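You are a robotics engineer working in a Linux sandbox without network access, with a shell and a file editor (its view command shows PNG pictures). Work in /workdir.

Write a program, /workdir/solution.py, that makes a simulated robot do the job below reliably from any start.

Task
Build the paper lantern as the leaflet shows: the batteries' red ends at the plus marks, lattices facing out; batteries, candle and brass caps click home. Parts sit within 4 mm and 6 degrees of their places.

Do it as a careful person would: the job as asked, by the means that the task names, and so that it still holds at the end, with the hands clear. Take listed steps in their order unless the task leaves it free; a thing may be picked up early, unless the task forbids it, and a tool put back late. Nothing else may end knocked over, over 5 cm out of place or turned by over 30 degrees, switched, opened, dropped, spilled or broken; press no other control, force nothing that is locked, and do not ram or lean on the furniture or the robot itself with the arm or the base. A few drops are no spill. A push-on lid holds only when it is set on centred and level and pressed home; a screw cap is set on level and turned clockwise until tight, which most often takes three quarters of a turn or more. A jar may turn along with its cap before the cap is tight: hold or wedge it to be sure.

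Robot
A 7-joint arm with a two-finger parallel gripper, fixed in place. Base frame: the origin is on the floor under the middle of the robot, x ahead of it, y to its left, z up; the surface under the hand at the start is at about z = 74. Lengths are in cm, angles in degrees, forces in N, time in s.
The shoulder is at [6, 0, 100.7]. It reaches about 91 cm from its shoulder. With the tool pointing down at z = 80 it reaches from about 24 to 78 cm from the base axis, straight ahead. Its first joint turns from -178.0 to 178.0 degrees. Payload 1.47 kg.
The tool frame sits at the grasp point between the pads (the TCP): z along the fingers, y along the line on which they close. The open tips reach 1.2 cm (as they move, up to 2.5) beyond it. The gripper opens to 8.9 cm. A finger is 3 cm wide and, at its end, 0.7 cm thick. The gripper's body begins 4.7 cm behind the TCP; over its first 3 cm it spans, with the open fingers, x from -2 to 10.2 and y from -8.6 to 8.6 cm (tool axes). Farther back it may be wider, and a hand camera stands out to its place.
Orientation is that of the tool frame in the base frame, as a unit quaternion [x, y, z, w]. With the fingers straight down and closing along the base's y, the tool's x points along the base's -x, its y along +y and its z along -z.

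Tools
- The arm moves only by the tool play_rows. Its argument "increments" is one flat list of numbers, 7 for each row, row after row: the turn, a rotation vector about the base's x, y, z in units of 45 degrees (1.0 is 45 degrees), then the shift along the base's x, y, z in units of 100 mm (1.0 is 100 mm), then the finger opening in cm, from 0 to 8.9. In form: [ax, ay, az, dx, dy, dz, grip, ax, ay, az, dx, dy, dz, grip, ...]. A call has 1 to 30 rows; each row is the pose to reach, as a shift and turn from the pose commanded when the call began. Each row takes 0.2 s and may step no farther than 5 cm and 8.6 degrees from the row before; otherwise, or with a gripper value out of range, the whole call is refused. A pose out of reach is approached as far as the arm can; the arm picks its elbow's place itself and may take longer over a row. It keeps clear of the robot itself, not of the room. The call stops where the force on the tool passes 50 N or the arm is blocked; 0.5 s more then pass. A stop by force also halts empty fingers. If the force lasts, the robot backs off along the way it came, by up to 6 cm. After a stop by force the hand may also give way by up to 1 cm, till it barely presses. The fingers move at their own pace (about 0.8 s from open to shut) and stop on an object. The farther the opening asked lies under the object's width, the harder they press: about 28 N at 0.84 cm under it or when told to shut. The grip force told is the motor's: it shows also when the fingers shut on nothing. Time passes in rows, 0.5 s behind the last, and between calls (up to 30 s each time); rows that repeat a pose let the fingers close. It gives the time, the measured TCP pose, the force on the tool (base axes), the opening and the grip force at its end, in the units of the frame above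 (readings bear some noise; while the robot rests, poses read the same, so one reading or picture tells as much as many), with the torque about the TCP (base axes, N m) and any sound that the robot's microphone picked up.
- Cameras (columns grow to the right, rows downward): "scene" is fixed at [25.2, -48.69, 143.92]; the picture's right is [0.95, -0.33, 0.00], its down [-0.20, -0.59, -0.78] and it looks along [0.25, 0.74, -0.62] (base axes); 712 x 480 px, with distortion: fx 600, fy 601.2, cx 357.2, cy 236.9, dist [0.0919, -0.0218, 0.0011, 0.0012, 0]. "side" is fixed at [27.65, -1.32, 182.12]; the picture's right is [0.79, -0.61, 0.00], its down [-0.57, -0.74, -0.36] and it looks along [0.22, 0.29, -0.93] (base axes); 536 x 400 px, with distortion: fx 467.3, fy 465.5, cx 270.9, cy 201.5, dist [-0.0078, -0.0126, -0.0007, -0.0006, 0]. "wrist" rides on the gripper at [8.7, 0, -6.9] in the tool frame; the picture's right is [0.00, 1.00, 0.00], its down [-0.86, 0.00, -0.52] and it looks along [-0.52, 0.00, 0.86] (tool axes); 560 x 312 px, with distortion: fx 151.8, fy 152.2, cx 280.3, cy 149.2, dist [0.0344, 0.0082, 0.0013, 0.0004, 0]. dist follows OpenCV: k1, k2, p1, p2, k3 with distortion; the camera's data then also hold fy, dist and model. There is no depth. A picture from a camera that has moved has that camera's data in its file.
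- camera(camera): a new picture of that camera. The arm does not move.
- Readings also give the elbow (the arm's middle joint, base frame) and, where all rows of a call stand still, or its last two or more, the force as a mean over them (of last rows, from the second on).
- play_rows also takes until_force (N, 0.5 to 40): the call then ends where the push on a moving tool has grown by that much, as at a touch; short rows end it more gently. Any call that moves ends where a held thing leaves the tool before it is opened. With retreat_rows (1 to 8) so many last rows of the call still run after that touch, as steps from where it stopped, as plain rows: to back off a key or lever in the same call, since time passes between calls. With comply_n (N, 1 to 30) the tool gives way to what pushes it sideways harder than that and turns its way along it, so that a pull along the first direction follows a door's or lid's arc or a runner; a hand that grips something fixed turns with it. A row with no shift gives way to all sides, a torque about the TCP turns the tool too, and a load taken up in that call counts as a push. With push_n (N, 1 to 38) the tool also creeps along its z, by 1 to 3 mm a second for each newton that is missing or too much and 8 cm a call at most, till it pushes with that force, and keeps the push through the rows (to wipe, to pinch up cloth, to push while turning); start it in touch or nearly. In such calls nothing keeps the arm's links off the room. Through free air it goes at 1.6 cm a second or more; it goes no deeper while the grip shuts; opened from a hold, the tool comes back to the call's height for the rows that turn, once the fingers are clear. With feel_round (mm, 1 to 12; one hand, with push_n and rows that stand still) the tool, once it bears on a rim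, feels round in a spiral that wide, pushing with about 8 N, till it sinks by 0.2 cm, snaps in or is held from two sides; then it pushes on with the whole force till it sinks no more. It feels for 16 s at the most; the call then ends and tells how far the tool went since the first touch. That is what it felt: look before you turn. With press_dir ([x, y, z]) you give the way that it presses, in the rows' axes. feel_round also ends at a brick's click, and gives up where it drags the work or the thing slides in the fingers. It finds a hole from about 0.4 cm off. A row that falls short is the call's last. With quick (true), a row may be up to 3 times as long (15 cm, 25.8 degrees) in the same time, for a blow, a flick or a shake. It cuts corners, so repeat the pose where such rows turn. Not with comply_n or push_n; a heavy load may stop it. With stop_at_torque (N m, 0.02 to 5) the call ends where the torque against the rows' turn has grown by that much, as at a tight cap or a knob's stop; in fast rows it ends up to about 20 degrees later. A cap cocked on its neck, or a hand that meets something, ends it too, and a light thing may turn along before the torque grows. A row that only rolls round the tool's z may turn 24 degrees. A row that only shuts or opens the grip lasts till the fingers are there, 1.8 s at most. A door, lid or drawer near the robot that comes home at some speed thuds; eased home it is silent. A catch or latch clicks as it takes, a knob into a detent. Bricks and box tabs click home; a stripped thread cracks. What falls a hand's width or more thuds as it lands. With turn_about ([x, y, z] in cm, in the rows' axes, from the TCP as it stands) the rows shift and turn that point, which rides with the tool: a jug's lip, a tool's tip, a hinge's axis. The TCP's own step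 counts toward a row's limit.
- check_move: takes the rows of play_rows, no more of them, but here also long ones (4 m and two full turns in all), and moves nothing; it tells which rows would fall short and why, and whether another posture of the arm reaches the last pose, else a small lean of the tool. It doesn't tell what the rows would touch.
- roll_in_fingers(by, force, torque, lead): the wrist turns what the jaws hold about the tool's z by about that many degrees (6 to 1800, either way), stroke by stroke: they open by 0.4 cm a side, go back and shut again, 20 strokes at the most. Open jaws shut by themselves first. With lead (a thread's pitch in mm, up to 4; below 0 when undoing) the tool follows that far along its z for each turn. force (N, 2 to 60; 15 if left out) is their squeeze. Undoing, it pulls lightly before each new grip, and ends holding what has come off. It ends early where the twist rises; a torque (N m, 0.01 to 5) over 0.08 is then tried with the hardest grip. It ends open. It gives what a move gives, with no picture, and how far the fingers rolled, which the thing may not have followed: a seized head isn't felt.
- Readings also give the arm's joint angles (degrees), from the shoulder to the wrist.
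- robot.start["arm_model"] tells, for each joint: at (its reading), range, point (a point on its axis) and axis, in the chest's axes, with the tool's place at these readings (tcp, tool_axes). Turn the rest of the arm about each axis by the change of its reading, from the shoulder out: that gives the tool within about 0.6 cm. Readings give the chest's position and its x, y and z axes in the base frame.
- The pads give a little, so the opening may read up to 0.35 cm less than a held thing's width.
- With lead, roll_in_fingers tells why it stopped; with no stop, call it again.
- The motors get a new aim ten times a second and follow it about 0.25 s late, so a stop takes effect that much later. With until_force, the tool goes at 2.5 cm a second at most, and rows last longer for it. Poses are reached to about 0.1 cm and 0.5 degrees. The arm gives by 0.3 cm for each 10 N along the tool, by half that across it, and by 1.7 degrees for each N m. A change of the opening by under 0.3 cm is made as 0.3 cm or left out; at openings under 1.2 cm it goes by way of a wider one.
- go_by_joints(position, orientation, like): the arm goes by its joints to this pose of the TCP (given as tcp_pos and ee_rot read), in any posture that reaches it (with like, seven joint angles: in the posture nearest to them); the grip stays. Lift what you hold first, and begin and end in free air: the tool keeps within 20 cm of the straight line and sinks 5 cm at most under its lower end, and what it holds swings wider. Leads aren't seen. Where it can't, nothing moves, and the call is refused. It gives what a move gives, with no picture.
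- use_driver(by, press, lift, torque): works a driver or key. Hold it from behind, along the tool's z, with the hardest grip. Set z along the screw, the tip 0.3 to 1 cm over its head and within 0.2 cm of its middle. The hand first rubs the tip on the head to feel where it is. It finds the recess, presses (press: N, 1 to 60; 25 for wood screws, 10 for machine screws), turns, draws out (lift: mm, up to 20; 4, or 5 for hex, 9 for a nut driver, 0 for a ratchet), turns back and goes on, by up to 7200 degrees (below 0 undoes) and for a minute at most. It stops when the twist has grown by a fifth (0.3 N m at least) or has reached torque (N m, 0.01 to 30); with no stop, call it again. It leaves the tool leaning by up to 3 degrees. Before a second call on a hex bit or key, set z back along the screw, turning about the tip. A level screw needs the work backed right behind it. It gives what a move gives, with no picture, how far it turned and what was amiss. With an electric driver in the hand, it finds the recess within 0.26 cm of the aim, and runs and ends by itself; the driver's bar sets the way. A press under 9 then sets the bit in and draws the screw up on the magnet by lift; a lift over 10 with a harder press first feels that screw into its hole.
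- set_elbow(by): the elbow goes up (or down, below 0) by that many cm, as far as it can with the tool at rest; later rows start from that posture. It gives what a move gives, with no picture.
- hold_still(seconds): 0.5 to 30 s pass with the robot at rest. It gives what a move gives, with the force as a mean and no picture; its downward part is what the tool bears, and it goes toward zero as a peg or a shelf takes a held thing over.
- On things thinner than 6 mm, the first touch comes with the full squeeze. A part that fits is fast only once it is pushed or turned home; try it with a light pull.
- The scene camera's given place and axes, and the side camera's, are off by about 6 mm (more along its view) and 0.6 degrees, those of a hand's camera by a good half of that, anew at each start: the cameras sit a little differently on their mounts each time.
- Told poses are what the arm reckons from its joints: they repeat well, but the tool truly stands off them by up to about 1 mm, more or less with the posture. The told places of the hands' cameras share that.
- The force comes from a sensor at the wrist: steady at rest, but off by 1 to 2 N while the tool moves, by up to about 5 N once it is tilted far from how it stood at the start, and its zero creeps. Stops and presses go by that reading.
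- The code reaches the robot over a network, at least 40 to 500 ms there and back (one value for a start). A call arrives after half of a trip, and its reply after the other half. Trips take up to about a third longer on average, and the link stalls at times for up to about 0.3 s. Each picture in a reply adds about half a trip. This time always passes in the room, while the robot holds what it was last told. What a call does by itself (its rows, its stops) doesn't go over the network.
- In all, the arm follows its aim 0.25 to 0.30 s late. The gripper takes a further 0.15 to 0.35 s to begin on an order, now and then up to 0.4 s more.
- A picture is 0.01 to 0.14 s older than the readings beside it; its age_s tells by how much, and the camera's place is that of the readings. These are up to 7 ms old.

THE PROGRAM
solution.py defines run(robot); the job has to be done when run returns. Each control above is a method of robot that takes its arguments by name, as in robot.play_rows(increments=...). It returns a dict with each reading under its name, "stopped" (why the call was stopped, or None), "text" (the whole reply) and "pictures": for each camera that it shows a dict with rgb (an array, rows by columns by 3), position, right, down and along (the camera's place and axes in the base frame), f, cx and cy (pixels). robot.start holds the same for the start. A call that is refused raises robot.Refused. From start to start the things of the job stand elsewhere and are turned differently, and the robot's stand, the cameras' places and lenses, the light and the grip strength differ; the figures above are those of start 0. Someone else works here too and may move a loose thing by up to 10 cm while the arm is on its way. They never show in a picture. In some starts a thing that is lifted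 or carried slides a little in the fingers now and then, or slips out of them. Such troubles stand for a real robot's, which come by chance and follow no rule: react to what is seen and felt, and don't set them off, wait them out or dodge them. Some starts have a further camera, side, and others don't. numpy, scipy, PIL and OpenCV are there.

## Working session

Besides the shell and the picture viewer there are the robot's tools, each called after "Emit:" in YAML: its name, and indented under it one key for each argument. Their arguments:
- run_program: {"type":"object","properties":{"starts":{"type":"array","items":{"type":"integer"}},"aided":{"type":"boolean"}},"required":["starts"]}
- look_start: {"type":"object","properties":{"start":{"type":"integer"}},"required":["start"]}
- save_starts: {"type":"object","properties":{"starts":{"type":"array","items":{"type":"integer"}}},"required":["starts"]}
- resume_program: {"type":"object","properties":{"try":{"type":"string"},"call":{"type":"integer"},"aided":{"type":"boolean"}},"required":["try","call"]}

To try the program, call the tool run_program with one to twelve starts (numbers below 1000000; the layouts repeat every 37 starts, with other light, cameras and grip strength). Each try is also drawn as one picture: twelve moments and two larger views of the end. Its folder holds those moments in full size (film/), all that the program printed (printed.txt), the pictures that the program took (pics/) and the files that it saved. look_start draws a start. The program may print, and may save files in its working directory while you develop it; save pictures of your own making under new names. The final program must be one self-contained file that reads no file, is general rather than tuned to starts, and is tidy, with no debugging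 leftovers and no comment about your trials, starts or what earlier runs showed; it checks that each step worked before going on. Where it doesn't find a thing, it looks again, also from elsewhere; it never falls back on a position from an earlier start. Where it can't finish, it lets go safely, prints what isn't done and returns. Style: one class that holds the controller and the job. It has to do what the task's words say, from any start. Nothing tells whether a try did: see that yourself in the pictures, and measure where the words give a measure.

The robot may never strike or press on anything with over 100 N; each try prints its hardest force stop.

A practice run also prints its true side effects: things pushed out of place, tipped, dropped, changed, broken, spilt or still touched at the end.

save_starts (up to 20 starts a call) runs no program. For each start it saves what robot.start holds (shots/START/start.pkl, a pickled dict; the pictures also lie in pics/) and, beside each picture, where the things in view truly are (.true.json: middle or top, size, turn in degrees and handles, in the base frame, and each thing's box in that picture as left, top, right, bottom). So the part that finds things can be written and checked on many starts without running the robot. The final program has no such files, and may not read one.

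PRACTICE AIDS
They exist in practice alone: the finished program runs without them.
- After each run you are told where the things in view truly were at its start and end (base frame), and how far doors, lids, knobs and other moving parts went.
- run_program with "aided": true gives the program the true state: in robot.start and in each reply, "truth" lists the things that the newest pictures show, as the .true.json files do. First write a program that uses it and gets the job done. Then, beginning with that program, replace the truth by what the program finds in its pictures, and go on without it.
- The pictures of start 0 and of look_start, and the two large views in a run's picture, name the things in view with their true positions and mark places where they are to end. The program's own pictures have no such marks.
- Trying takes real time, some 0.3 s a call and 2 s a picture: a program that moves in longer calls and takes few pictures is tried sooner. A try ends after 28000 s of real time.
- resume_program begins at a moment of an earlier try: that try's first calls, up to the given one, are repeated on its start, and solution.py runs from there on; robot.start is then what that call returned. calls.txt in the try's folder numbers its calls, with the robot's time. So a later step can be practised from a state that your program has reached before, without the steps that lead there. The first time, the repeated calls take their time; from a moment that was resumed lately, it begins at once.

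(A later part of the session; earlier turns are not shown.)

View /workdir/v/t1.png

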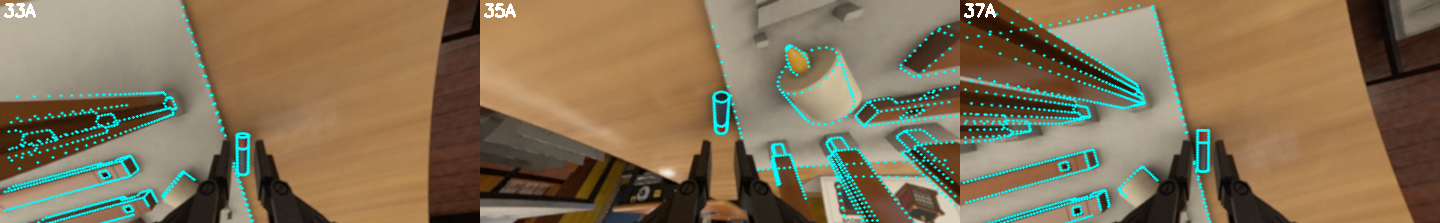

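```bash
cd /workdir && wc -l src/*.py && cat src/m_builder.py | sed -n 1,520p
```

```text
   214 src/a_geom.py
   266 src/b_model.py
   215 src/c_fit.py
   265 src/d_find.py
   437 src/e_plan.py
   827 src/m_builder.py
  2224 total


# ---------------------------------------------------------------- the builder

# The middle and half the width of the area that is searched.
WORKSPACE = (40, 10), 75
# Radius, height and azimuths of the rounds of first pictures.
SWEEPS = ((44, 114, (75, 35, -5, -45)), (52, 110, (95, 55, 15, -25, -65)), (38, 112, (85, 60, 30, 0, -30, -55)))
# How far the arm yields sideways for each newton.
GIVE = 0.015
# How high a part stands over its seat before it clicks, and how far a seated part may seem to be off.
DETENT, SEATED = 0.2, 0.45
# The offsets that are tried in turn: for rails on their pins, for panels at their grooves, for all other parts.
SWAYS = (0.6, 0.9, 1.1, 1.1, 1.3, 1.1, 1.3, 1.1)
ACROSS = (0, 0.09, -0.09, 0, 0.18, -0.18, 0.05, -0.05, 0.27, -0.27)
SEARCH_PATTERN = [(0, 0)] + [(r * np.cos(a), r * np.sin(a)) for r, count in ((0.15, 6), (0.3, 10))
                             for a in np.arange(count) * 2 * np.pi / count]


class LanternBuilder:
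    """Moves the arm, keeps track of the things on the table and builds the lantern."""

    def __init__(self, robot):
        self.robot = robot
        self.working_on = self.latched = None
        self.pictures = self.searches = 0
        self.read(robot.start)
        self.aim, self.asked = self.tool, min(self.opening, WIDEST)
        self.camera = self.fix = np.eye(4)
        self.casts = [colour_cast(robot.start["pictures"]["wrist"]["rgb"])]
        self.things, self.steps = [], leaflet_steps()
        self.table = self.plinth = self.held = None

    # ------------------------------------------------------------ moving

    def read(self, reply):
        self.reply = reply
        self.tool = pose(Rotation.from_quat(reply["ee_rot"]).as_matrix(), reply["tcp_pos"])
        self.force, self.opening = np.array(reply["ft_force"], float), reply["grip_width"]
        self.joints = np.array(reply["joint angles"], float)
        for sound in re.findall("snap|click|pop", reply["text"]):
            self.latched = None if sound == "pop" else self.working_on

    def play(self, rows, opening=None, **options):
        """Runs through tool poses and tells whether the arm got to the last of them."""
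        self.asked = self.asked if opening is None else float(np.clip(opening, 0, WIDEST))
        while rows:
            count = 1
            while count < min(len(rows), 30) and apart(self.aim, rows[count])[1] < 120:
                count += 1
            sent, rows = rows[:count], rows[count:]
            increments = [np.r_[rotation_between(self.aim, T) / 45, (T - self.aim)[:3, 3] / 10, self.asked]
                          for T in sent]
            self.read(self.robot.play_rows(increments=np.ravel(increments).tolist(), **options))
            halted = bool(self.reply["stopped"]) or "out of reach" in self.reply["text"]
            if "on the row's line" in self.reply["text"]:
                way = [blend(A, B, share) for A, B in zip([self.aim] + sent, sent) for share in np.linspace(0, 1, 11)]
                self.aim = min(way, key=lambda T: np.linalg.norm((T - self.tool)[:3, 3]))
            else:
                self.aim = self.tool if halted else sent[-1]
            if apart(self.aim, self.tool)[0] > 0.3 + 0.08 * np.linalg.norm(self.force):
                self.aim, halted = self.tool, True
            if halted:
                return False
        return True

    def line(self, goal, step=2.0, opening=None, **options):
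        return self.play(straight_leg(self.aim, goal, step), opening, **options)

    def rise(self, height, step=2.0):
        return self.line(moved(self.aim, height * Z), step)

    def set_fingers(self, opening):
        self.play([self.aim] * 2, opening)

    def others(self, *items):
        """All things but these and the one in the hand."""
        left_out = [item.number for item in items] + ([self.held.item.number] if self.held else [])
        return [other for other in self.things if other.number not in left_out]

    def load(self, opening=None):
        if self.held:
            return hand_load(self.opening, self.held.item.model, self.held.grip)
        return hand_load(max(self.opening, opening or 0))

    def place_about_axis(self):
        """The aim in polar terms, its twist counted the way the wrist is wound."""
        place = to_polar(self.aim)
        if abs(place[5]) > 120 and place[5] * self.joints[6] > 0:
            place[5] -= 360 * np.sign(place[5])
        return place

    def follow_route(self, goal, opening=None):
        rows = route(self.place_about_axis(), goal, self.load(opening), room_of(self.others()))
        if rows is None:
            raise RuntimeError("there is no way for the hand")
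        arrived = self.play(rows, opening)
        self.check_hold()
        return arrived

    def swing_to(self, goal, like):
        """Goes to a pose by the joints, in a posture like the given one; tells whether that could be done."""
        try:
            self.read(self.robot.go_by_joints(position=goal[:3, 3].tolist(), like=np.array(like, float).tolist(),
                                              orientation=Rotation.from_matrix(goal[:3, :3]).as_quat().tolist()))
        except self.robot.Refused:
            return False
        self.aim = goal if apart(goal, self.tool)[0] < 0.25 else self.tool
        self.check_hold()
        return True

    def straighten_arm(self):
        """Brings the elbow, which wanders as the arm moves, back over the middle of the arm."""
        start, room = self.place_about_axis(), room_of(self.others())
        free = [p for p in (raised(start, start[2] + up) for up in range(0, 40, 4))
                if gap(from_polar(p), self.load(), room, 6) > 5]
        if free and free[0][2] > start[2]:
            self.follow_route(free[0])
        place = self.place_about_axis()
        posture = [place[0], self.joints[1], 0, self.joints[3], 0, self.joints[5], -place[5]]
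        if self.joints[5] < 0 or not self.swing_to(self.aim, posture):
            self.rise(max(0, 108 - self.aim[2, 3]))
            self.swing_to(from_polar((place[0], 42, 112, 0, 0, 0)), [place[0], 0, 0, 100, 0, 80, 0])

    def travel(self, goal, opening=None):
        """Goes to a pose, over whatever stands in the way."""
        if goal is None:
            raise RuntimeError("there is no place for the hand")
        for again in (False, True):
            if again or abs(self.joints[2]) > 50 or self.joints[5] < 0:
                self.straighten_arm()
            arrived = self.follow_route(to_polar(goal), opening)
            distance, angle = apart(self.tool, goal)
            if 0.13 < distance < 0.6 and angle < 3 and not self.reply["stopped"]:
                self.note("resync", None, round(distance, 2), round(angle, 1))  #DEV
                self.aim = self.tool
                arrived = self.line(goal)
            if arrived:
                return
            self.note("SHORT", None, self.reply["stopped"], np.round(apart(self.aim, goal), 1), self.joints)  #DEV
        raise RuntimeError("the arm did not get where it was sent")

    # ------------------------------------------------------------ looking

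    def snap(self):
        picture = self.robot.camera(camera="wrist")["pictures"]["wrist"]
        if self.plinth is None:
            self.casts.append(colour_cast(picture["rgb"]))
        view = make_view(picture, self.tool, self.opening, np.median(self.casts, axis=0))
        self.pictures += 1
        self.camera = blend(self.camera, inverse(self.tool) @ view.told, 1 / self.pictures)
        view.tool, view.fix = view.told @ inverse(self.camera), self.fix
        if self.held:
            self.held.item.pose = view.tool @ self.held.grip
        self.seen(view, picture)  #DEV
        return view

    def look_at(self, point, distance, twist=None, earlier=()):
        self.travel(vantage(np.array(point), distance, self.aim, self.load(), self.others(), twist, earlier))
        return self.snap()

    def look_round(self, point, distance, count=2):
        views = []
        for _ in range(count):
            views.append(self.look_at(point, distance, earlier=views))
        return views

    def screens(self, *items):
        """The things that may hide these from the camera."""
        return [other for other in self.things if not other.lost and all(other is not item for item in items)]

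    def carried(self, item):
        return [other for other in self.things if other.carrier is item]

    def move(self, item, T):
        """Notes a new pose for a thing and for all that it carries."""
        change = (on_table(item.model, T) if is_large(item.model) else T) @ inverse(item.pose)
        for other in [item] + self.carried(item):
            other.pose = change @ other.pose

    def set_lost(self, item, lost):
        for other in [item] + self.carried(item):
            other.lost, other.views = lost, []

    def collect(self, model, views, centre, half):
        """Searches the views for the things of a model that are lost or not yet known."""
        known = [item for item in self.things if item.model is model]
        lost = [item for item in known if item.lost]
        wanted = next(count for kind, count in STOCK if kind is model) - len(known) + len(lost)
        for result in search(model, views, self.screens(), self.table, centre, half, wanted) if wanted else ():
            if lost:
                item = lost.pop(np.argmin([apart(other.pose, result.pose)[0] for other in lost]))
            else:
                item = thing(model, result.pose)
                self.things += [item] + [thing(part, item.pose @ T, item) for part, T in RACKED.get(model.name, ())]
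            self.move(item, result.pose)
            self.set_lost(item, False)
            item.views = result.views
            self.note("found", result)  #DEV

    def sweep(self, radius, height, azimuths):
        views = []
        for azimuth in sorted(azimuths, reverse=bool(bearing(self.aim[:3, 3] - SHOULDER) > 15)):
            T = from_polar((azimuth, radius, height, 0, -20, 0))
            if gap(T, self.load(), room_of(self.others())) > 1.5:
                self.travel(T)
                views.append(self.snap())
        return views

    def survey(self):
        """Finds the table, the large things on it and as many of the small ones as show."""
        self.rise(max(0, 110 - self.aim[2, 3]))
        views = []
        for radius, height, azimuths in SWEEPS:
            views += self.sweep(radius, height, azimuths)
            self.table, self.things = table_outline(views, *WORKSPACE), []
            for model, _ in STOCK[:4] if self.table is not None else ():
                self.collect(model, views, *WORKSPACE)
            if sum(is_large(item.model) for item in self.things) == 4:
                break
        else:
            raise RuntimeError("the plinth, the mats and the leaflet were not all found")
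        self.plinth = next(item for item in self.things if item.model is PLINTH)
        self.calibrate()
        for view in views:
            view.fix = self.fix
        for mat in [item for item in self.things if is_mat(item)]:
            close = []
            for x in (8, -8):
                close.append(self.look_at(apply(mat.pose, (x, -9, 0)), 27, earlier=close))
            mat.views = mat.views + close
            views += close
        for item in self.things:
            if is_large(item.model) and item is not self.plinth:
                self.refit(item, item.views, (0.5, 0.5, 0.03, 0.1, 0.1, 2))
        for model, _ in STOCK[4:9]:
            self.collect(model, views, *WORKSPACE)

    def calibrate(self):
        """Finds how the camera sits on the hand from views of the plinth from all sides."""
        for _ in range(4):
            T, others = self.plinth.pose, self.screens(self.plinth)
            views = [self.look_at(T[:3, 3], distance, twist)
                     for twist, distance in ((-110, 19), (-20, 30), (15, 17), (110, 19))]
            for reaches in ((12, 10, 8, 6, 4, 3), (8, 6, 4, 3, 2, 1.5, 1.5, 1.5)):
                T = fit(PLINTH, on_table(PLINTH, T), views, (1, 1, 0.03, 0.1, 0.1, 3), others, reaches,
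                        camera_spread=(0.4, 0.4, 0.6, 0.5, 0.5, 0.5)).pose
            self.note("calibrated", fit_level(PLINTH, T, views, [0.01] * 6, others, (1.5,)), np.round([agreement(PLINTH, T, view, others) for view in views], 2), vec(views[0].fix))  #DEV
            if min(agreement(PLINTH, T, view, others) for view in views) > 0.38:
                self.fix = views[0].fix
                return self.move(self.plinth, T)
            self.find_again(self.plinth)
        raise RuntimeError("the plinth could not be measured")

    def refit(self, item, views, spread):
        """Measures a thing anew whose pose is nearly known; tells whether it is there."""
        model, others = item.model, self.screens(item)
        results = [fit_level(model, item.pose @ turn(X, lean), views, spread, others, (5, 4, 3, 2, 1.5, 1.5))
                   for lean in ((0, -4, 4, -8, 8) if model in PANELS else (0,))]
        result = max(results, key=lambda other: other.worth + 0.05 * (other is results[0]))
        shifted = fits_round(model, item.pose, views, spread, others, (0.5, 1.1))
        result = max([result] + shifted, key=lambda other: other.score + 0.05 * (other is result))
        newest = agreement(model, result.pose, views[-1], others)
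        self.note("refit", result, round(newest, 2), apply(result.pose, item.model.middle) - middle_of(item), rotation_between(item.pose, result.pose))  #DEV
        if newest < 0.25 or newest < 0.55 and result.colour < 0.25:
            return False
        self.move(item, result.pose)
        item.views = views[-3:]
        return True

    def relocate(self, item, views, afresh=False):
        """Measures a part in views of which the last is new; tells whether it is still there."""
        if item.carrier is not None:
            return self.refit(item, views, IN_RACK)
        model, others = item.model, self.screens(item)
        result = locate(model, item.pose, views, others)
        if afresh:
            result = reconsidered(result, item, others)
        newest, alone = agreement(model, result.pose, views[-1], others), locate(model, result.pose, views[-1:], others)
        drift = np.linalg.norm(np.subtract(*project(views[-1], [middle_of(result), middle_of(alone)])))
        self.note("locate", result, f"new {newest:.2f} alone {alone.score:.2f} {drift:.1f} up {result.pose[2, 2]:.2f}", apply(result.pose, item.model.middle) - middle_of(item))  #DEV
        if newest < 0.28 or not convincing(result) or alone.score > newest + 0.2 and drift > 4:
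            if afresh or not convincing(alone) or misfit(model, alone.pose, item.pose) > 0.7:
                return False
            result, views = alone, views[-1:]
        item.pose, item.views = twin_near(model, result.pose, item.pose), views[-3:]
        return True

    def measure_plinth(self, views, farthest=1.2):
        """Measures the plinth with all that is built on it; tells whether it is there."""
        plinth, parts = self.plinth, self.carried(self.plinth)
        model = joined(PLINTH, [(part.model, inverse(plinth.pose) @ part.pose) for part in parts])
        others, results = self.screens(plinth, *parts), []
        for radius in np.arange(0, farthest + 0.1, 0.4):
            results += [fit(model, moved(plinth.pose, by), views, (0.4, 0.4, 0.03, 0.1, 0.1, 2), others)
                        for by in ring(radius, 0, max(1, round(12 * radius)))]
            result = max(results, key=lambda other: other.score)
            if result.score > 0.48:
                break
        self.note("plinth", judged(result, views, others), len(results), (result.pose - plinth.pose)[:3, 3], round(rotation_between(plinth.pose, result.pose)[2], 1))  #DEV
        stayed = misfit(PLINTH, result.pose, plinth.pose) < 0.3
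        if result.score < (0.25 if stayed else 0.36) or result.seen < 200:
            return False
        self.move(plinth, result.pose)
        return True

    def try_haunts(self, item):
        """Whether a lost part is back where it was taken, or in the seat that it was being taken to."""
        model = item.model
        for T, carrier in item.haunts[:1] + item.haunts[1:][-1:]:
            if np.linalg.norm((apply(T, model.middle) - middle_of(item))[:2]) < 8:
                views = self.look_round(apply(T, model.middle), 17 + model.radius / 2)
                result = best_of(fits_round(model, T, views, IN_RACK, self.screens(item), (0, 0.5, 1.1), (0, -15, 15)))
                self.note("haunt", result, round(misfit(model, result.pose, T), 2))  #DEV
                if convincing(result) and misfit(model, result.pose, T) < (0.6 if carrier else 3):
                    item.pose, item.carrier, item.lost, item.views = result.pose, carrier, False, views
                    return True
        return False

    def find_again(self, item):
        """Looks for a thing that is not where it was: first round about that place, then everywhere."""
        self.set_lost(item, True)
        if item.carrier is not None and not self.held:
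            with contextlib.suppress(RuntimeError):
                self.find_again(item.carrier)
            self.set_lost(item.carrier, False)
            if self.refit(item, [self.look_at(middle_of(item), 22)], IN_RACK):
                return
            item.carrier, item.lost = None, True
        if self.try_haunts(item):
            return
        centre, views = np.r_[middle_of(item)[:2], MAT_TOP], []
        for distance in (32, 26, 26):
            views.append(self.look_at(centre, distance + 8 * is_large(item.model), earlier=views))
            if len(views) > 1:
                self.collect(item.model, views, centre, 14 + item.model.radius)
                if not item.lost:
                    return
        self.search_table(item.model)
        if item.lost:
            raise RuntimeError(f"a {item.model.name} was not found again")

    def find_plinth(self):
        """Finds the plinth anew; only a pose that also fits all that is built on it counts."""
        plinth, before = self.plinth, self.plinth.pose
        if self.measure_plinth(self.look_round(before[:3, 3], 34), 2.4):
            return
        try:
            self.find_again(plinth)
            if not self.measure_plinth(self.look_round(plinth.pose[:3, 3], 30)):
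                raise RuntimeError("the plinth was not found again")
        except RuntimeError:
            self.move(plinth, before)
            self.set_lost(plinth, False)
            raise

    def search_table(self, model):
        """Looks over the whole table for the missing things of a model, each time from other places."""
        self.searches += 1
        before = sum(item.model is model for item in self.screens())
        for radius, height, step in ((42, 110, 32), (58, 102, 24), (36, 104, 32)):
            azimuths = np.arange(-65, 100, step) + self.searches * 0.38 % 1 * step
            self.collect(model, self.sweep(radius, height, azimuths), *WORKSPACE)
            if sum(item.model is model for item in self.screens()) > before:
                return

    def inspect(self, item):
        """Takes a close look at a part, and finds it again if it has gone."""
        last_known, item.examined = item.pose, True
        for _ in range(3):
            if item.lost:
                self.find_again(item)
            point, distance = middle_of(item), 15.5 + item.model.radius / 2
            if item.carrier:
                views = self.look_round(point, distance + 3, 1)
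            else:
                views = self.look_round(point, distance, 3 if item.model is POST else 2)
            if self.relocate(item, views, afresh=True):
                return
            item.pose, item.lost = item.pose if item.carrier else last_known, True
        raise RuntimeError(f"a {item.model.name} could not be made out")

    # ------------------------------------------------------------ holding

    def check_hold(self):
        """Notes whether the held part has left the fingers, or has worked its way to their edge."""
        held = self.held
        if held and (self.opening < self.asked + 0.2 or "left the tool" in self.reply["text"]):
            held.item.pose, held.item.lost, self.held = self.tool @ held.grip, True, None
            raise RuntimeError(f"a {held.item.model.name} slipped out of the fingers")
        if held and self.opening < held.width - 0.25:
            held.width, held.shaky = self.opening, True

    def measure_hold(self, view):
        """Measures how the part lies between the pads, where it may have slid or swung; gives the fit."""
        held, model = self.held, self.held.item.model
        anchor = apply(held.grip, held.manner.anchor)
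        T, pivot = view.tool @ held.grip, view.tool @ shift(*anchor)
        depth = tip_reach(self.opening) - apply(held.grip, held.manner.contacts)[:, 2].min()
        spins, play = ((-24, -12, 0, 12, 24), 6) if model is ROOF else ((0,), 0.3)
        result = fit(model, T, [view], (0.15, 0.01, 0.06, 0.2, 2, 0.3), (), (4, 3, 2, 1.5, 1.5), pivot)
        starts = [moved(pivot, -drop * Z) @ turn(Y, swing) @ turn(Z, spin)
                  for drop in np.arange(0, np.clip(depth, 0, 4) + 0.5, 0.42)
                  for swing in (-18, -8, 0, 8, 18) for spin in spins]
        spread = (0.15, 0.01, 0.3, 0.2, 4, play)
        slid = [fit(model, start @ inverse(pivot) @ T, [view], spread, (), (6, 4, 3, 2, 1.5), start)
                for start in starts]

        def merit(other):
            return other.score * min(1, 1.1 * other.seen / (result.seen + 1))

        best = max(slid, key=lambda other: merit(other) - 0.004 * apart(other.pose, T)[1])
        self.note("hold", judged(result, [view], ()), vec(inverse(pivot) @ result.pose @ inverse(T) @ pivot)[::2], f"| alt {best.score:.2f} n{best.seen:.0f}", vec(inverse(pivot) @ best.pose @ inverse(T) @ pivot)[::2], self.opening)  #DEV
        if merit(best) - 0.004 * apart(best.pose, T)[1] > result.score + 0.08:
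            result = best
            self.note("slid", judged(result, [view], ()), vec(inverse(pivot) @ result.pose @ inverse(T) @ pivot)[::2])  #DEV
        held.grip = straightened(inverse(view.tool) @ result.pose, held.manner)
        held.item.pose = view.tool @ held.grip
        return judged(result, [view], ())

    def has_slid(self):
        """Whether the held part lies much otherwise than when the fingers closed on it."""
        held = self.held
        distance, angle = apart(held.taken @ shift(*held.manner.anchor), held.grip @ shift(*held.manner.anchor))
        return distance > 0.6 or angle > 2.5 or held.shaky

    def pick(self, item, plan):
        """Takes a thing as planned and lifts it; tells whether the plan still fitted it."""
        planned = item.pose @ plan.grasp
        self.travel(standoff(item, planned), plan.opening)
        if not self.relocate(item, item.views + [self.snap()]):
            item.lost = True
            self.inspect(item)
            return False
        tool = item.pose @ plan.grasp
        distance, angle = apart(planned, tool)
        if distance > 0.6 or angle > 7:
            return False
        before, close = standoff(item, tool), tool @ shift(z=-0.6)
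        self.line(before)
        self.play(straight_leg(before, close, 0.4) + straight_leg(close, tool, 0.15), until_force=5)
        if apart(self.tool, tool)[0] > 0.25:
            self.line(before)
            raise RuntimeError(f"the fingers met something at a {item.model.name}")
        self.set_fingers(plan.manner.thinnest - 0.9)
        if not plan.manner.thinnest - 0.3 < self.opening < plan.manner.width + (0.3 if plan.manner.cost else 0.11):
            self.set_fingers(plan.opening)
            self.line(before)
            raise RuntimeError(f"the fingers did not get hold of a {item.model.name}")
        grip = straightened(inverse(self.tool) @ item.pose, plan.manner)
        self.held = SimpleNamespace(item=item, grip=grip, taken=grip, manner=plan.manner, width=self.opening,
                                    origin=item.pose, shaky=False)
        item.haunts, item.carrier, item.views = [(item.pose, item.carrier)], None, []
        self.rise(lift_of(item) + 1.5, 0.8)
        self.check_hold()
        seen = self.measure_hold(self.snap())
        if self.held.shaky or seen.score < 0.4 and seen.colour < 0.1:
            self.held.grip = grip
            self.put_back()
            raise RuntimeError(f"a {item.model.name} was badly held")
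        return True

    def let_go(self, rise):
        """Opens the fingers a little and draws them up."""
        held, self.held = self.held, None
        held.item.pose = self.tool @ held.grip
        self.set_fingers(held.manner.width + RELEASE)
        self.rise(rise, 1.2)

    def lower(self, goal, force=4.0, step=0.1):
        """Goes slowly to a pose or to a touch before it; gives the height that is left."""
        self.line(goal, step, until_force=force)
        self.check_hold()
        return self.tool[2, 3] - goal[2, 3]

    def touch_down(self, place):
        """Lowers the held thing until it bears on something, with the tool at about this pose."""
        self.travel(moved(place, HOVER * Z))
        if self.lower(moved(place, 0.7 * Z), 4, 0.5) > 0.3:
            self.rise(0.5)
        self.lower(moved(place, -1.0 * Z), 3, 0.08)

    def square_up(self, stand):
        """Lets the held panel settle on its lower edge between loosened fingers, and takes it anew, upright."""
        held = self.held
        panel = self.tool @ held.grip
        panel = flat(*panel[:2, 3], stand[2, 3], bearing(panel[:3, 0]))
        upright = panel @ shift(z=held.manner.anchor[2]) @ turn(X if held.grip[0, 0] > 0 else Y, 180)
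        self.set_fingers(held.manner.width + RELEASE)
        self.play(straight_leg(self.aim, upright, 0.4, 3), until_force=6)
        self.set_fingers(held.manner.width - 0.9)
        panel = inverse(self.tool) @ panel
        self.rise(HOVER, 0.8)
        self.check_hold()
        view, spread = self.snap(), (0.3, 0.01, 0.03, 0.2, 0.2, 0.3)
        result = max((fit(held.item.model, view.tool @ panel @ shift(x), [view], spread, (), (4, 3, 2, 1.5, 1.5))
                      for x in np.arange(-1.5, 1.6, 0.25)), key=lambda other: other.score)
        self.note("squared", judged(result, [view], ()), vec(inverse(view.tool @ panel) @ result.pose))  #DEV
        held.grip = held.taken = straightened(inverse(view.tool) @ result.pose, held.manner)
        held.width, held.shaky = self.opening, False

    def set_aside(self, plan):
        """Puts the held thing on a free place; a panel, which can't stand alone, is only taken anew there."""
        item, corners = self.held.item, self.held.item.model.corners

        def place():
            T = plan.goal @ inverse(self.held.grip)
            if np.ptp(apply(plan.goal, corners)[:, 2]) < 13:
                T = pose(plan.place[:3, :3], (plan.place @ inverse(self.held.grip @ plan.grasp))[:3, 3])
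            ground, lowest = (apply(at, corners)[:, 2].min() for at in (plan.goal, T @ self.held.grip))
            return moved(T, (ground - lowest) * Z)

        self.travel(moved(place(), HOVER * Z))
        self.measure_hold(self.snap())
        self.touch_down(place())
        item.moves += 1
        if item.model in PANELS:
            return self.square_up(plan.goal)
        self.let_go(HOVER + 2)
        item.pose, item.haunts = plan.goal, [(plan.goal, None)]
```

```bash
cd /workdir && sed -n 520,830p src/m_builder.py
```

```text
        item.pose, item.haunts = plan.goal, [(plan.goal, None)]

    def put_back(self):
        """Lets the held thing go where it was taken."""
        if self.held:
            self.touch_down(self.held.origin @ inverse(self.held.grip))
            self.let_go(HOVER + 2)

    # ------------------------------------------------------------ mounting

    def enter(self, seat_tool, seat):
        """Feels round a seat until the held part dips into it; gives the tool's pose at the seat."""
        depth, first = min(0.7, seat.entry - 0.05), 2 * seat.tries % 7
        for offset in SEARCH_PATTERN[first:] + SEARCH_PATTERN[:first]:
            T = moved(seat_tool, (*offset, 0))
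            if self.lower(moved(T, (seat.entry + 0.35) * Z), 5, 0.5) > 0.3:
                break
            left = self.lower(moved(T, (seat.entry - depth) * Z))
            self.note("probe", None, np.round(offset, 2), round(left, 2), vec(self.tool @ inverse(self.aim))[3:], (self.tool - self.aim)[:3, 3], self.force)  #DEV
            if left < depth - (0.35 if seat.entry > 1 else 0.05):
                return T
            self.line(moved(T, (seat.entry + 0.35) * Z))
        raise RuntimeError(f"a {seat.model.name} did not go into its seat")

    def enter_grooves(self, panel):
        """Dips one lower corner of the held panel into its groove, then the other; gives the tool's pose at the seat.

        The panel then weaves on its way down, so that a post which it has only pushed aside falls back over it.
        """
        side = np.sign(self.held.grip[0, 0])
        corner, to_tool = shift(side * 5.45), inverse(self.held.grip)

        def at(height, along, lean, first, second):
            slant = turn(Z, np.degrees(side * (first - second) / 10.9)) @ turn(Y, side * lean)
            return panel @ shift(side * along, first, 12 + height) @ corner @ slant @ inverse(corner) @ to_tool

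        for first in ACROSS:
            if self.lower(at(0.35, -0.12, 4.5, first, 0), 4, 0.5) > 0.3:
                raise RuntimeError("a panel met something over its grooves")
            left = self.lower(at(-0.5, -0.12, 4.5, first, 0), 3, 0.08)
            self.note("corner A", None, first, round(left, 2), apply(inverse(panel) @ self.tool @ self.held.grip, [(side * 5.45, 0, 0), (-side * 5.45, 0, 0)]).ravel(), self.force, self.reply["ft_torque"])  #DEV
            if left < 0.2:
                break
            self.line(at(0.35, -0.12, 4.5, first, 0))
        else:
            raise RuntimeError("a panel did not go into its first groove")
        for second, along in zip(ACROSS, itertools.cycle((0.15, 0.25, 0.25))):
            self.line(at(-0.5, along, 4.5, first, second))
            self.play(straight_leg(self.aim, at(-0.55, along, 0, first, second), 1, 0.45), until_force=3)
            corners = apply(inverse(panel) @ self.tool @ self.held.grip, [(side * 5.45, 0, 0), (-side * 5.45, 0, 0)])
            self.note("corner B", None, second, corners.ravel(), self.force, self.reply["ft_torque"], bool(self.reply["stopped"]))  #DEV
            if corners[1, 2] < 11.7:
                weave = [(0.3 * np.sin(a), -0.7 - a / 3.5) for a in np.linspace(0, 4 * np.pi, 17)]
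                self.play([at(height, 0, 0, across, across) for across, height in weave], until_force=6)
                return panel @ to_tool
            self.line(at(-0.5, along, 4.5, first, second))
        raise RuntimeError("a panel did not go into its second groove")

    def work_in(self, T, seat):
        """Lowers the held part to its seat, with small circles where it may hang on an edge; gives the height left."""
        least, most = WORKING.get(seat.key[0], (0, 4))
        x, y = self.plinth.pose[:3, 0], self.plinth.pose[:3, 1] * (seat.model is not BATTERY)
        for count, radius in enumerate((0.2, 0.3, 0.45, 0.6, None)):
            left = self.lower(moved(T, -0.3 * Z), 4) - 0.3
            self.note("lowered", None, round(left, 2), self.force)  #DEV
            if count == most or count >= least and left < 0.2:
                return left
            centre = moved(T, (left - 0.15) * Z)
            circles = [moved(centre, radius * (np.cos(a) * x + np.sin(a) * y)) for a in np.linspace(0, 4 * np.pi, 13)]
            self.play(circles + [centre])

    def interlock(self, T):
        """Sways the held rail on its pins under a light push until its notches take; gives the height left.

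        The posts lean along with it, so the circles have to be wide before one rail slides on the other.
        """
        for count, radius in enumerate((*SWAYS, None)):
            left = self.lower(moved(T, -0.4 * Z), 4) - 0.4
            self.note("lowered", None, round(left, 2), self.force)  #DEV
            if 0.12 < left < 0.5:
                left = self.lower(moved(T, -0.8 * Z), 10, 0.15) - 0.8
                self.note("lowered", None, f"H{left:.2f}", self.force)  #DEV
            if left < 0.18 or radius is None:
                return left
            centre, angles = moved(T, (left - 0.25) * Z), (-1) ** count * np.linspace(0, 2.4 * np.pi, 30)
            radii = radius * np.minimum(1, np.minimum(np.arange(30), np.arange(30)[::-1]) / 3)
            circles = np.c_[radii * np.cos(angles), radii * np.sin(angles), np.zeros(30)]
            self.play([moved(centre, self.plinth.pose[:3, :3] @ offset) for offset in circles])
            self.note("swayed", None, radius, round(self.tool[2, 3] - T[2, 3], 2), self.force, self.reply["ft_torque"])  #DEV

    def sits(self, item, seat, views):
        """Whether the views show a part in its seat, ready to be pressed home if it has to click."""
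        self.measure_plinth(views)
        model, others = item.model, self.screens(item)
        T = moved(self.plinth.pose @ seat.pose, DETENT * (model.name in PRESSING) * Z)
        guesses = ((0, 0, 0), (0.6, 0, 0), (0.3, 0.4, 0), (0.3, -0.4, 0), (0.4, 0, 9), (0.4, 0, -9))
        results = [fit_level(model, moved(T, up * Z) @ turn(Y, np.degrees(slant / model.radius)) @ turn(X, roll), views,
                             (0.2, 0.2, 0.15, 2, 2, 2), others, (4, 3, 2, 1.5, 1.5)) for up, slant, roll in guesses]
        benefit = 0.18 if model.name in PRESSING else 0.05
        result = max(results, key=lambda other: other.score + benefit * (other is results[0]))
        self.note("check", result, round(misfit(model, result.pose, T), 2), apply(result.pose, model.middle) - apply(T, model.middle), np.round([r.score for r in results], 2))  #DEV
        item.pose = result.pose
        return result.score > 0.3 and result.colour > 0.25 and misfit(model, result.pose, T) < SEATED

    def press_home(self, item, seat):
        """Presses a part down with the finger tips until it clicks."""
        top, opening = PRESSING[item.model.name]
        point, room = (self.plinth.pose @ seat.pose)[:3, 3] + top * Z, room_of(self.others(item))
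        poses = [hand_pose(point + tip_reach(opening) * Z, bearing(self.plinth.pose[:3, 0]) + k * 90) for k in range(4)]
        T = min(poses, key=lambda T: strain(T) + apart(T, self.aim)[1] / 100
                + 9 * (gap(T, hand_load(opening), room) < LEAST_GAP))
        self.travel(moved(T, 3 * Z), opening)
        for _ in range(3):
            self.line(moved(T, 1.2 * Z))
            self.lower(moved(T, -0.2 * Z), 5, 0.15)
            touch = self.aim
            while item is not self.latched and self.force[2] < 39 and self.aim[2, 3] > T[2, 3] - 2.6:
                deeper = np.clip((42 - self.force[2]) / 30, 0.12, 0.3)
                if not self.line(moved(self.aim, np.r_[GIVE * self.force[:2], -deeper]), 0.2):
                    break
            self.note("pressed", None, item is self.latched, round(self.tool[2, 3] - T[2, 3], 2), self.force, self.opening)  #DEV
            self.play(straight_leg(self.aim, touch, 0.4) + straight_leg(touch, moved(T, 3 * Z), 1.5))
            if item is self.latched:
                return
        raise RuntimeError(f"a {item.model.name} did not click home")

    def hover(self, plan):
        """Brings the held part over its seat, by what the camera shows of both."""
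        def wanted():
            return moved(self.plinth.pose @ plan.goal @ inverse(self.held.grip), plan.rise * Z)

        for _ in range(4):
            self.travel(wanted())
            view = self.snap()
            self.measure_hold(view)
            if not self.measure_plinth([view]):
                self.find_plinth()
                raise RuntimeError("the plinth was not where it had been")
            distance, angle = apart(self.aim, wanted())
            if distance < 0.5 and angle < 3:
                return

    def insert(self, goal, seat):
        """Works the held part into its seat."""
        model = seat.model
        T = self.enter_grooves(goal) if model in PANELS else self.enter(goal @ inverse(self.held.grip), seat)
        if self.tool[2, 3] > T[2, 3] + 1.7:
            self.lower(moved(T, 0.8 * Z), 5, 0.3)
        left = self.interlock(T) if model is RAIL else self.work_in(T, seat)
        if left > 0.8:
            raise RuntimeError(f"a {model.name} stuck on its way down")

    def secure(self, item, seat):
        """Notes a part that sits in its seat as built, after pressing it home if it has to click."""
        if item.model.name in PRESSING and item is not self.latched:
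            self.press_home(item, seat)
        item.pose, item.carrier, seat.part = self.plinth.pose @ seat.pose, self.plinth, item

    def mount(self, plan):
        """Carries the held part to its seat and puts it in."""
        item, seat = self.held.item, plan.seat
        item.haunts.insert(0, (self.plinth.pose @ seat.pose, None))
        self.hover(plan)
        if self.held.shaky or item.model in PANELS and self.has_slid():
            raise RuntimeError(f"a {item.model.name} has slid in the fingers")
        goal = self.plinth.pose @ plan.goal
        try:
            self.insert(goal, seat)
        except RuntimeError:
            self.rise(max(1, goal[2, 3] + plan.rise - (self.aim @ self.held.grip)[2, 3]) if self.held else 4, 1.0)
            self.check_hold()
            raise
        finally:
            seat.tries += 1
        self.let_go(7)
        if not (self.sits(item, seat, [self.snap()])
                or self.sits(item, seat, self.look_round(middle_of(item), 18 + item.model.radius))):
            self.inspect(item)
            measured = item.pose
            if not self.sits(item, seat, item.views):
                item.pose = measured
                raise RuntimeError(f"a {item.model.name} does not sit in its place")
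        self.secure(item, seat)

    # ------------------------------------------------------------ the job

    def plan_for(self, item, seats):
        plans = (best_plan(item, seats, self.plinth, self.things, self.table, self.held, slack) for slack in (0, 0.15))
        return next(filter(None, plans), None)

    def deliver(self, plan, seats):
        """Takes the held part where the plan says; after a mishap it tries anew, then sets the part down."""
        item = self.held.item
        for attempt in range(9):
            try:
                if plan.seat:
                    self.mount(plan)
                else:
                    self.set_aside(plan)
                take_anew = False
            except RuntimeError:
                self.note("MISHAP", None, __import__("sys").exc_info()[1])  #DEV
                if not self.held:
                    raise
                item.shunned += [plan.place] * (not self.has_slid())
                patience = 0 if item.model in PANELS else 3 if item.model is POST else 1
                take_anew = attempt > patience or self.held.shaky or item.model in PANELS and self.has_slid()
            plan = self.held and (take_anew and self.plan_for(item, []) or self.plan_for(item, seats))
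            if not plan:
                break
            self.note("replan", None, plan.seat and plan.seat.key, f"cost {plan.cost:.1f} tilt {tilt_of(plan.place):.0f}", plan.place[:3, 3])  #DEV
        self.put_back()

    def choose(self, seats):
        """The loose part to take next for some seats; one that lies on the plinth comes first."""
        model = seats[0].model

        def rank(item):
            in_the_way = np.abs(apply(inverse(self.plinth.pose), middle_of(item))[:2]).max() < 8
            distance = reach_to(middle_of(item))
            return item.failures - 3 * in_the_way, -distance if model in PANELS else distance

        for _ in range(3):
            loose = [item for item in self.things if item.model is model and item.carrier is not self.plinth]
            if model is RAIL:
                for item in loose:
                    if not item.examined:
                        with contextlib.suppress(RuntimeError):
                            self.inspect(item)
                loose = sorted(loose, key=lambda item: -item.pose[2, 2] * seats[0].pose[2, 2])[:len(seats)]
            if loose:
                return min(loose, key=rank)
            self.search_table(model)
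        raise RuntimeError(f"no {model.name} was found")

    def fetch(self, item, seats):
        """One attempt at putting a part into one of the seats, or at making it ready for that."""
        item.failures += 1
        self.working_on = item
        self.inspect(item)
        for seat in seats:
            if item.failures % 3 and misfit(item.model, item.pose, self.plinth.pose @ seat.pose) < SEATED:
                return self.secure(item, seat)
        for _ in range(3):
            plan = self.plan_for(item, seats)
            if plan is None:
                return self.make_room(item, seats)
            self.note("plan", None, item.model.name, plan.seat and plan.seat.key, f"cost {plan.cost:.1f} open {plan.opening:.1f} gap {plan.gap:.2f} tilt {tilt_of(item.pose @ plan.grasp):.0f}/{tilt_of(plan.place):.0f}", vec(plan.grasp))  #DEV
            tool = item.pose @ plan.grasp
            try:
                taken = self.pick(item, plan)
            except RuntimeError:
                item.shunned.append(tool)
                raise
            if taken:
                item.failures = 0
                return self.deliver(plan, seats)

    def make_room(self, item, seats):
        """Sets aside a neighbour that keeps the hand from a part."""
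        def distance(other):
            return np.linalg.norm(middle_of(other) - middle_of(item))

        near = [other for other in self.others(item)
                if other.carrier is not self.plinth and not is_large(other.model) and other.model not in PANELS
                and distance(other) < 9 + other.model.radius + item.model.radius]
        for other in sorted(near, key=distance) if seats else ():
            if best_plan(item, seats, self.plinth, self.others(other), self.table):
                self.note("MAKING ROOM", None, item.model.name, other.model.name)  #DEV
                return self.fetch(other, [])
        raise RuntimeError(f"there is no way to take a {item.model.name}")

    def build(self):
        if self.plinth is None:  #DEV
            self.survey()  #DEDENT
        for name, seats in self.steps:
            for _ in range(5 * len(seats) + 6):
                free = [seat for seat in seats if seat.part is None]
                if free:
                    self.checkpoint(name)  #DEV
                    item = self.choose(free)
                    try:
                        self.fetch(item, free)
                    except RuntimeError:
                        self.note("TROUBLE", None, __import__("sys").exc_info()[1])  #DEV
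                        if self.held or item.failures > 7:
                            raise
            if any(seat.part is None for seat in seats):
                raise RuntimeError(f"the {name} are not all in place")

    def withdraw(self):
        """Takes the hand up and away, empty."""
        if self.held:
            self.let_go(2)
        self.follow_route(raised(self.place_about_axis(), 110))

    def run(self):
        for task in (self.build, self.put_back, self.withdraw):
            try:
                task()
            except (RuntimeError, self.robot.Refused) as trouble:
                print("Stopped:", trouble)
        missing = [name for name, seats in self.steps if any(seat.part is None for seat in seats)]
        print("Not done: " + ", ".join(missing) if missing else "The lantern is built.")


def run(robot):
    LanternBuilder(robot).run()
```

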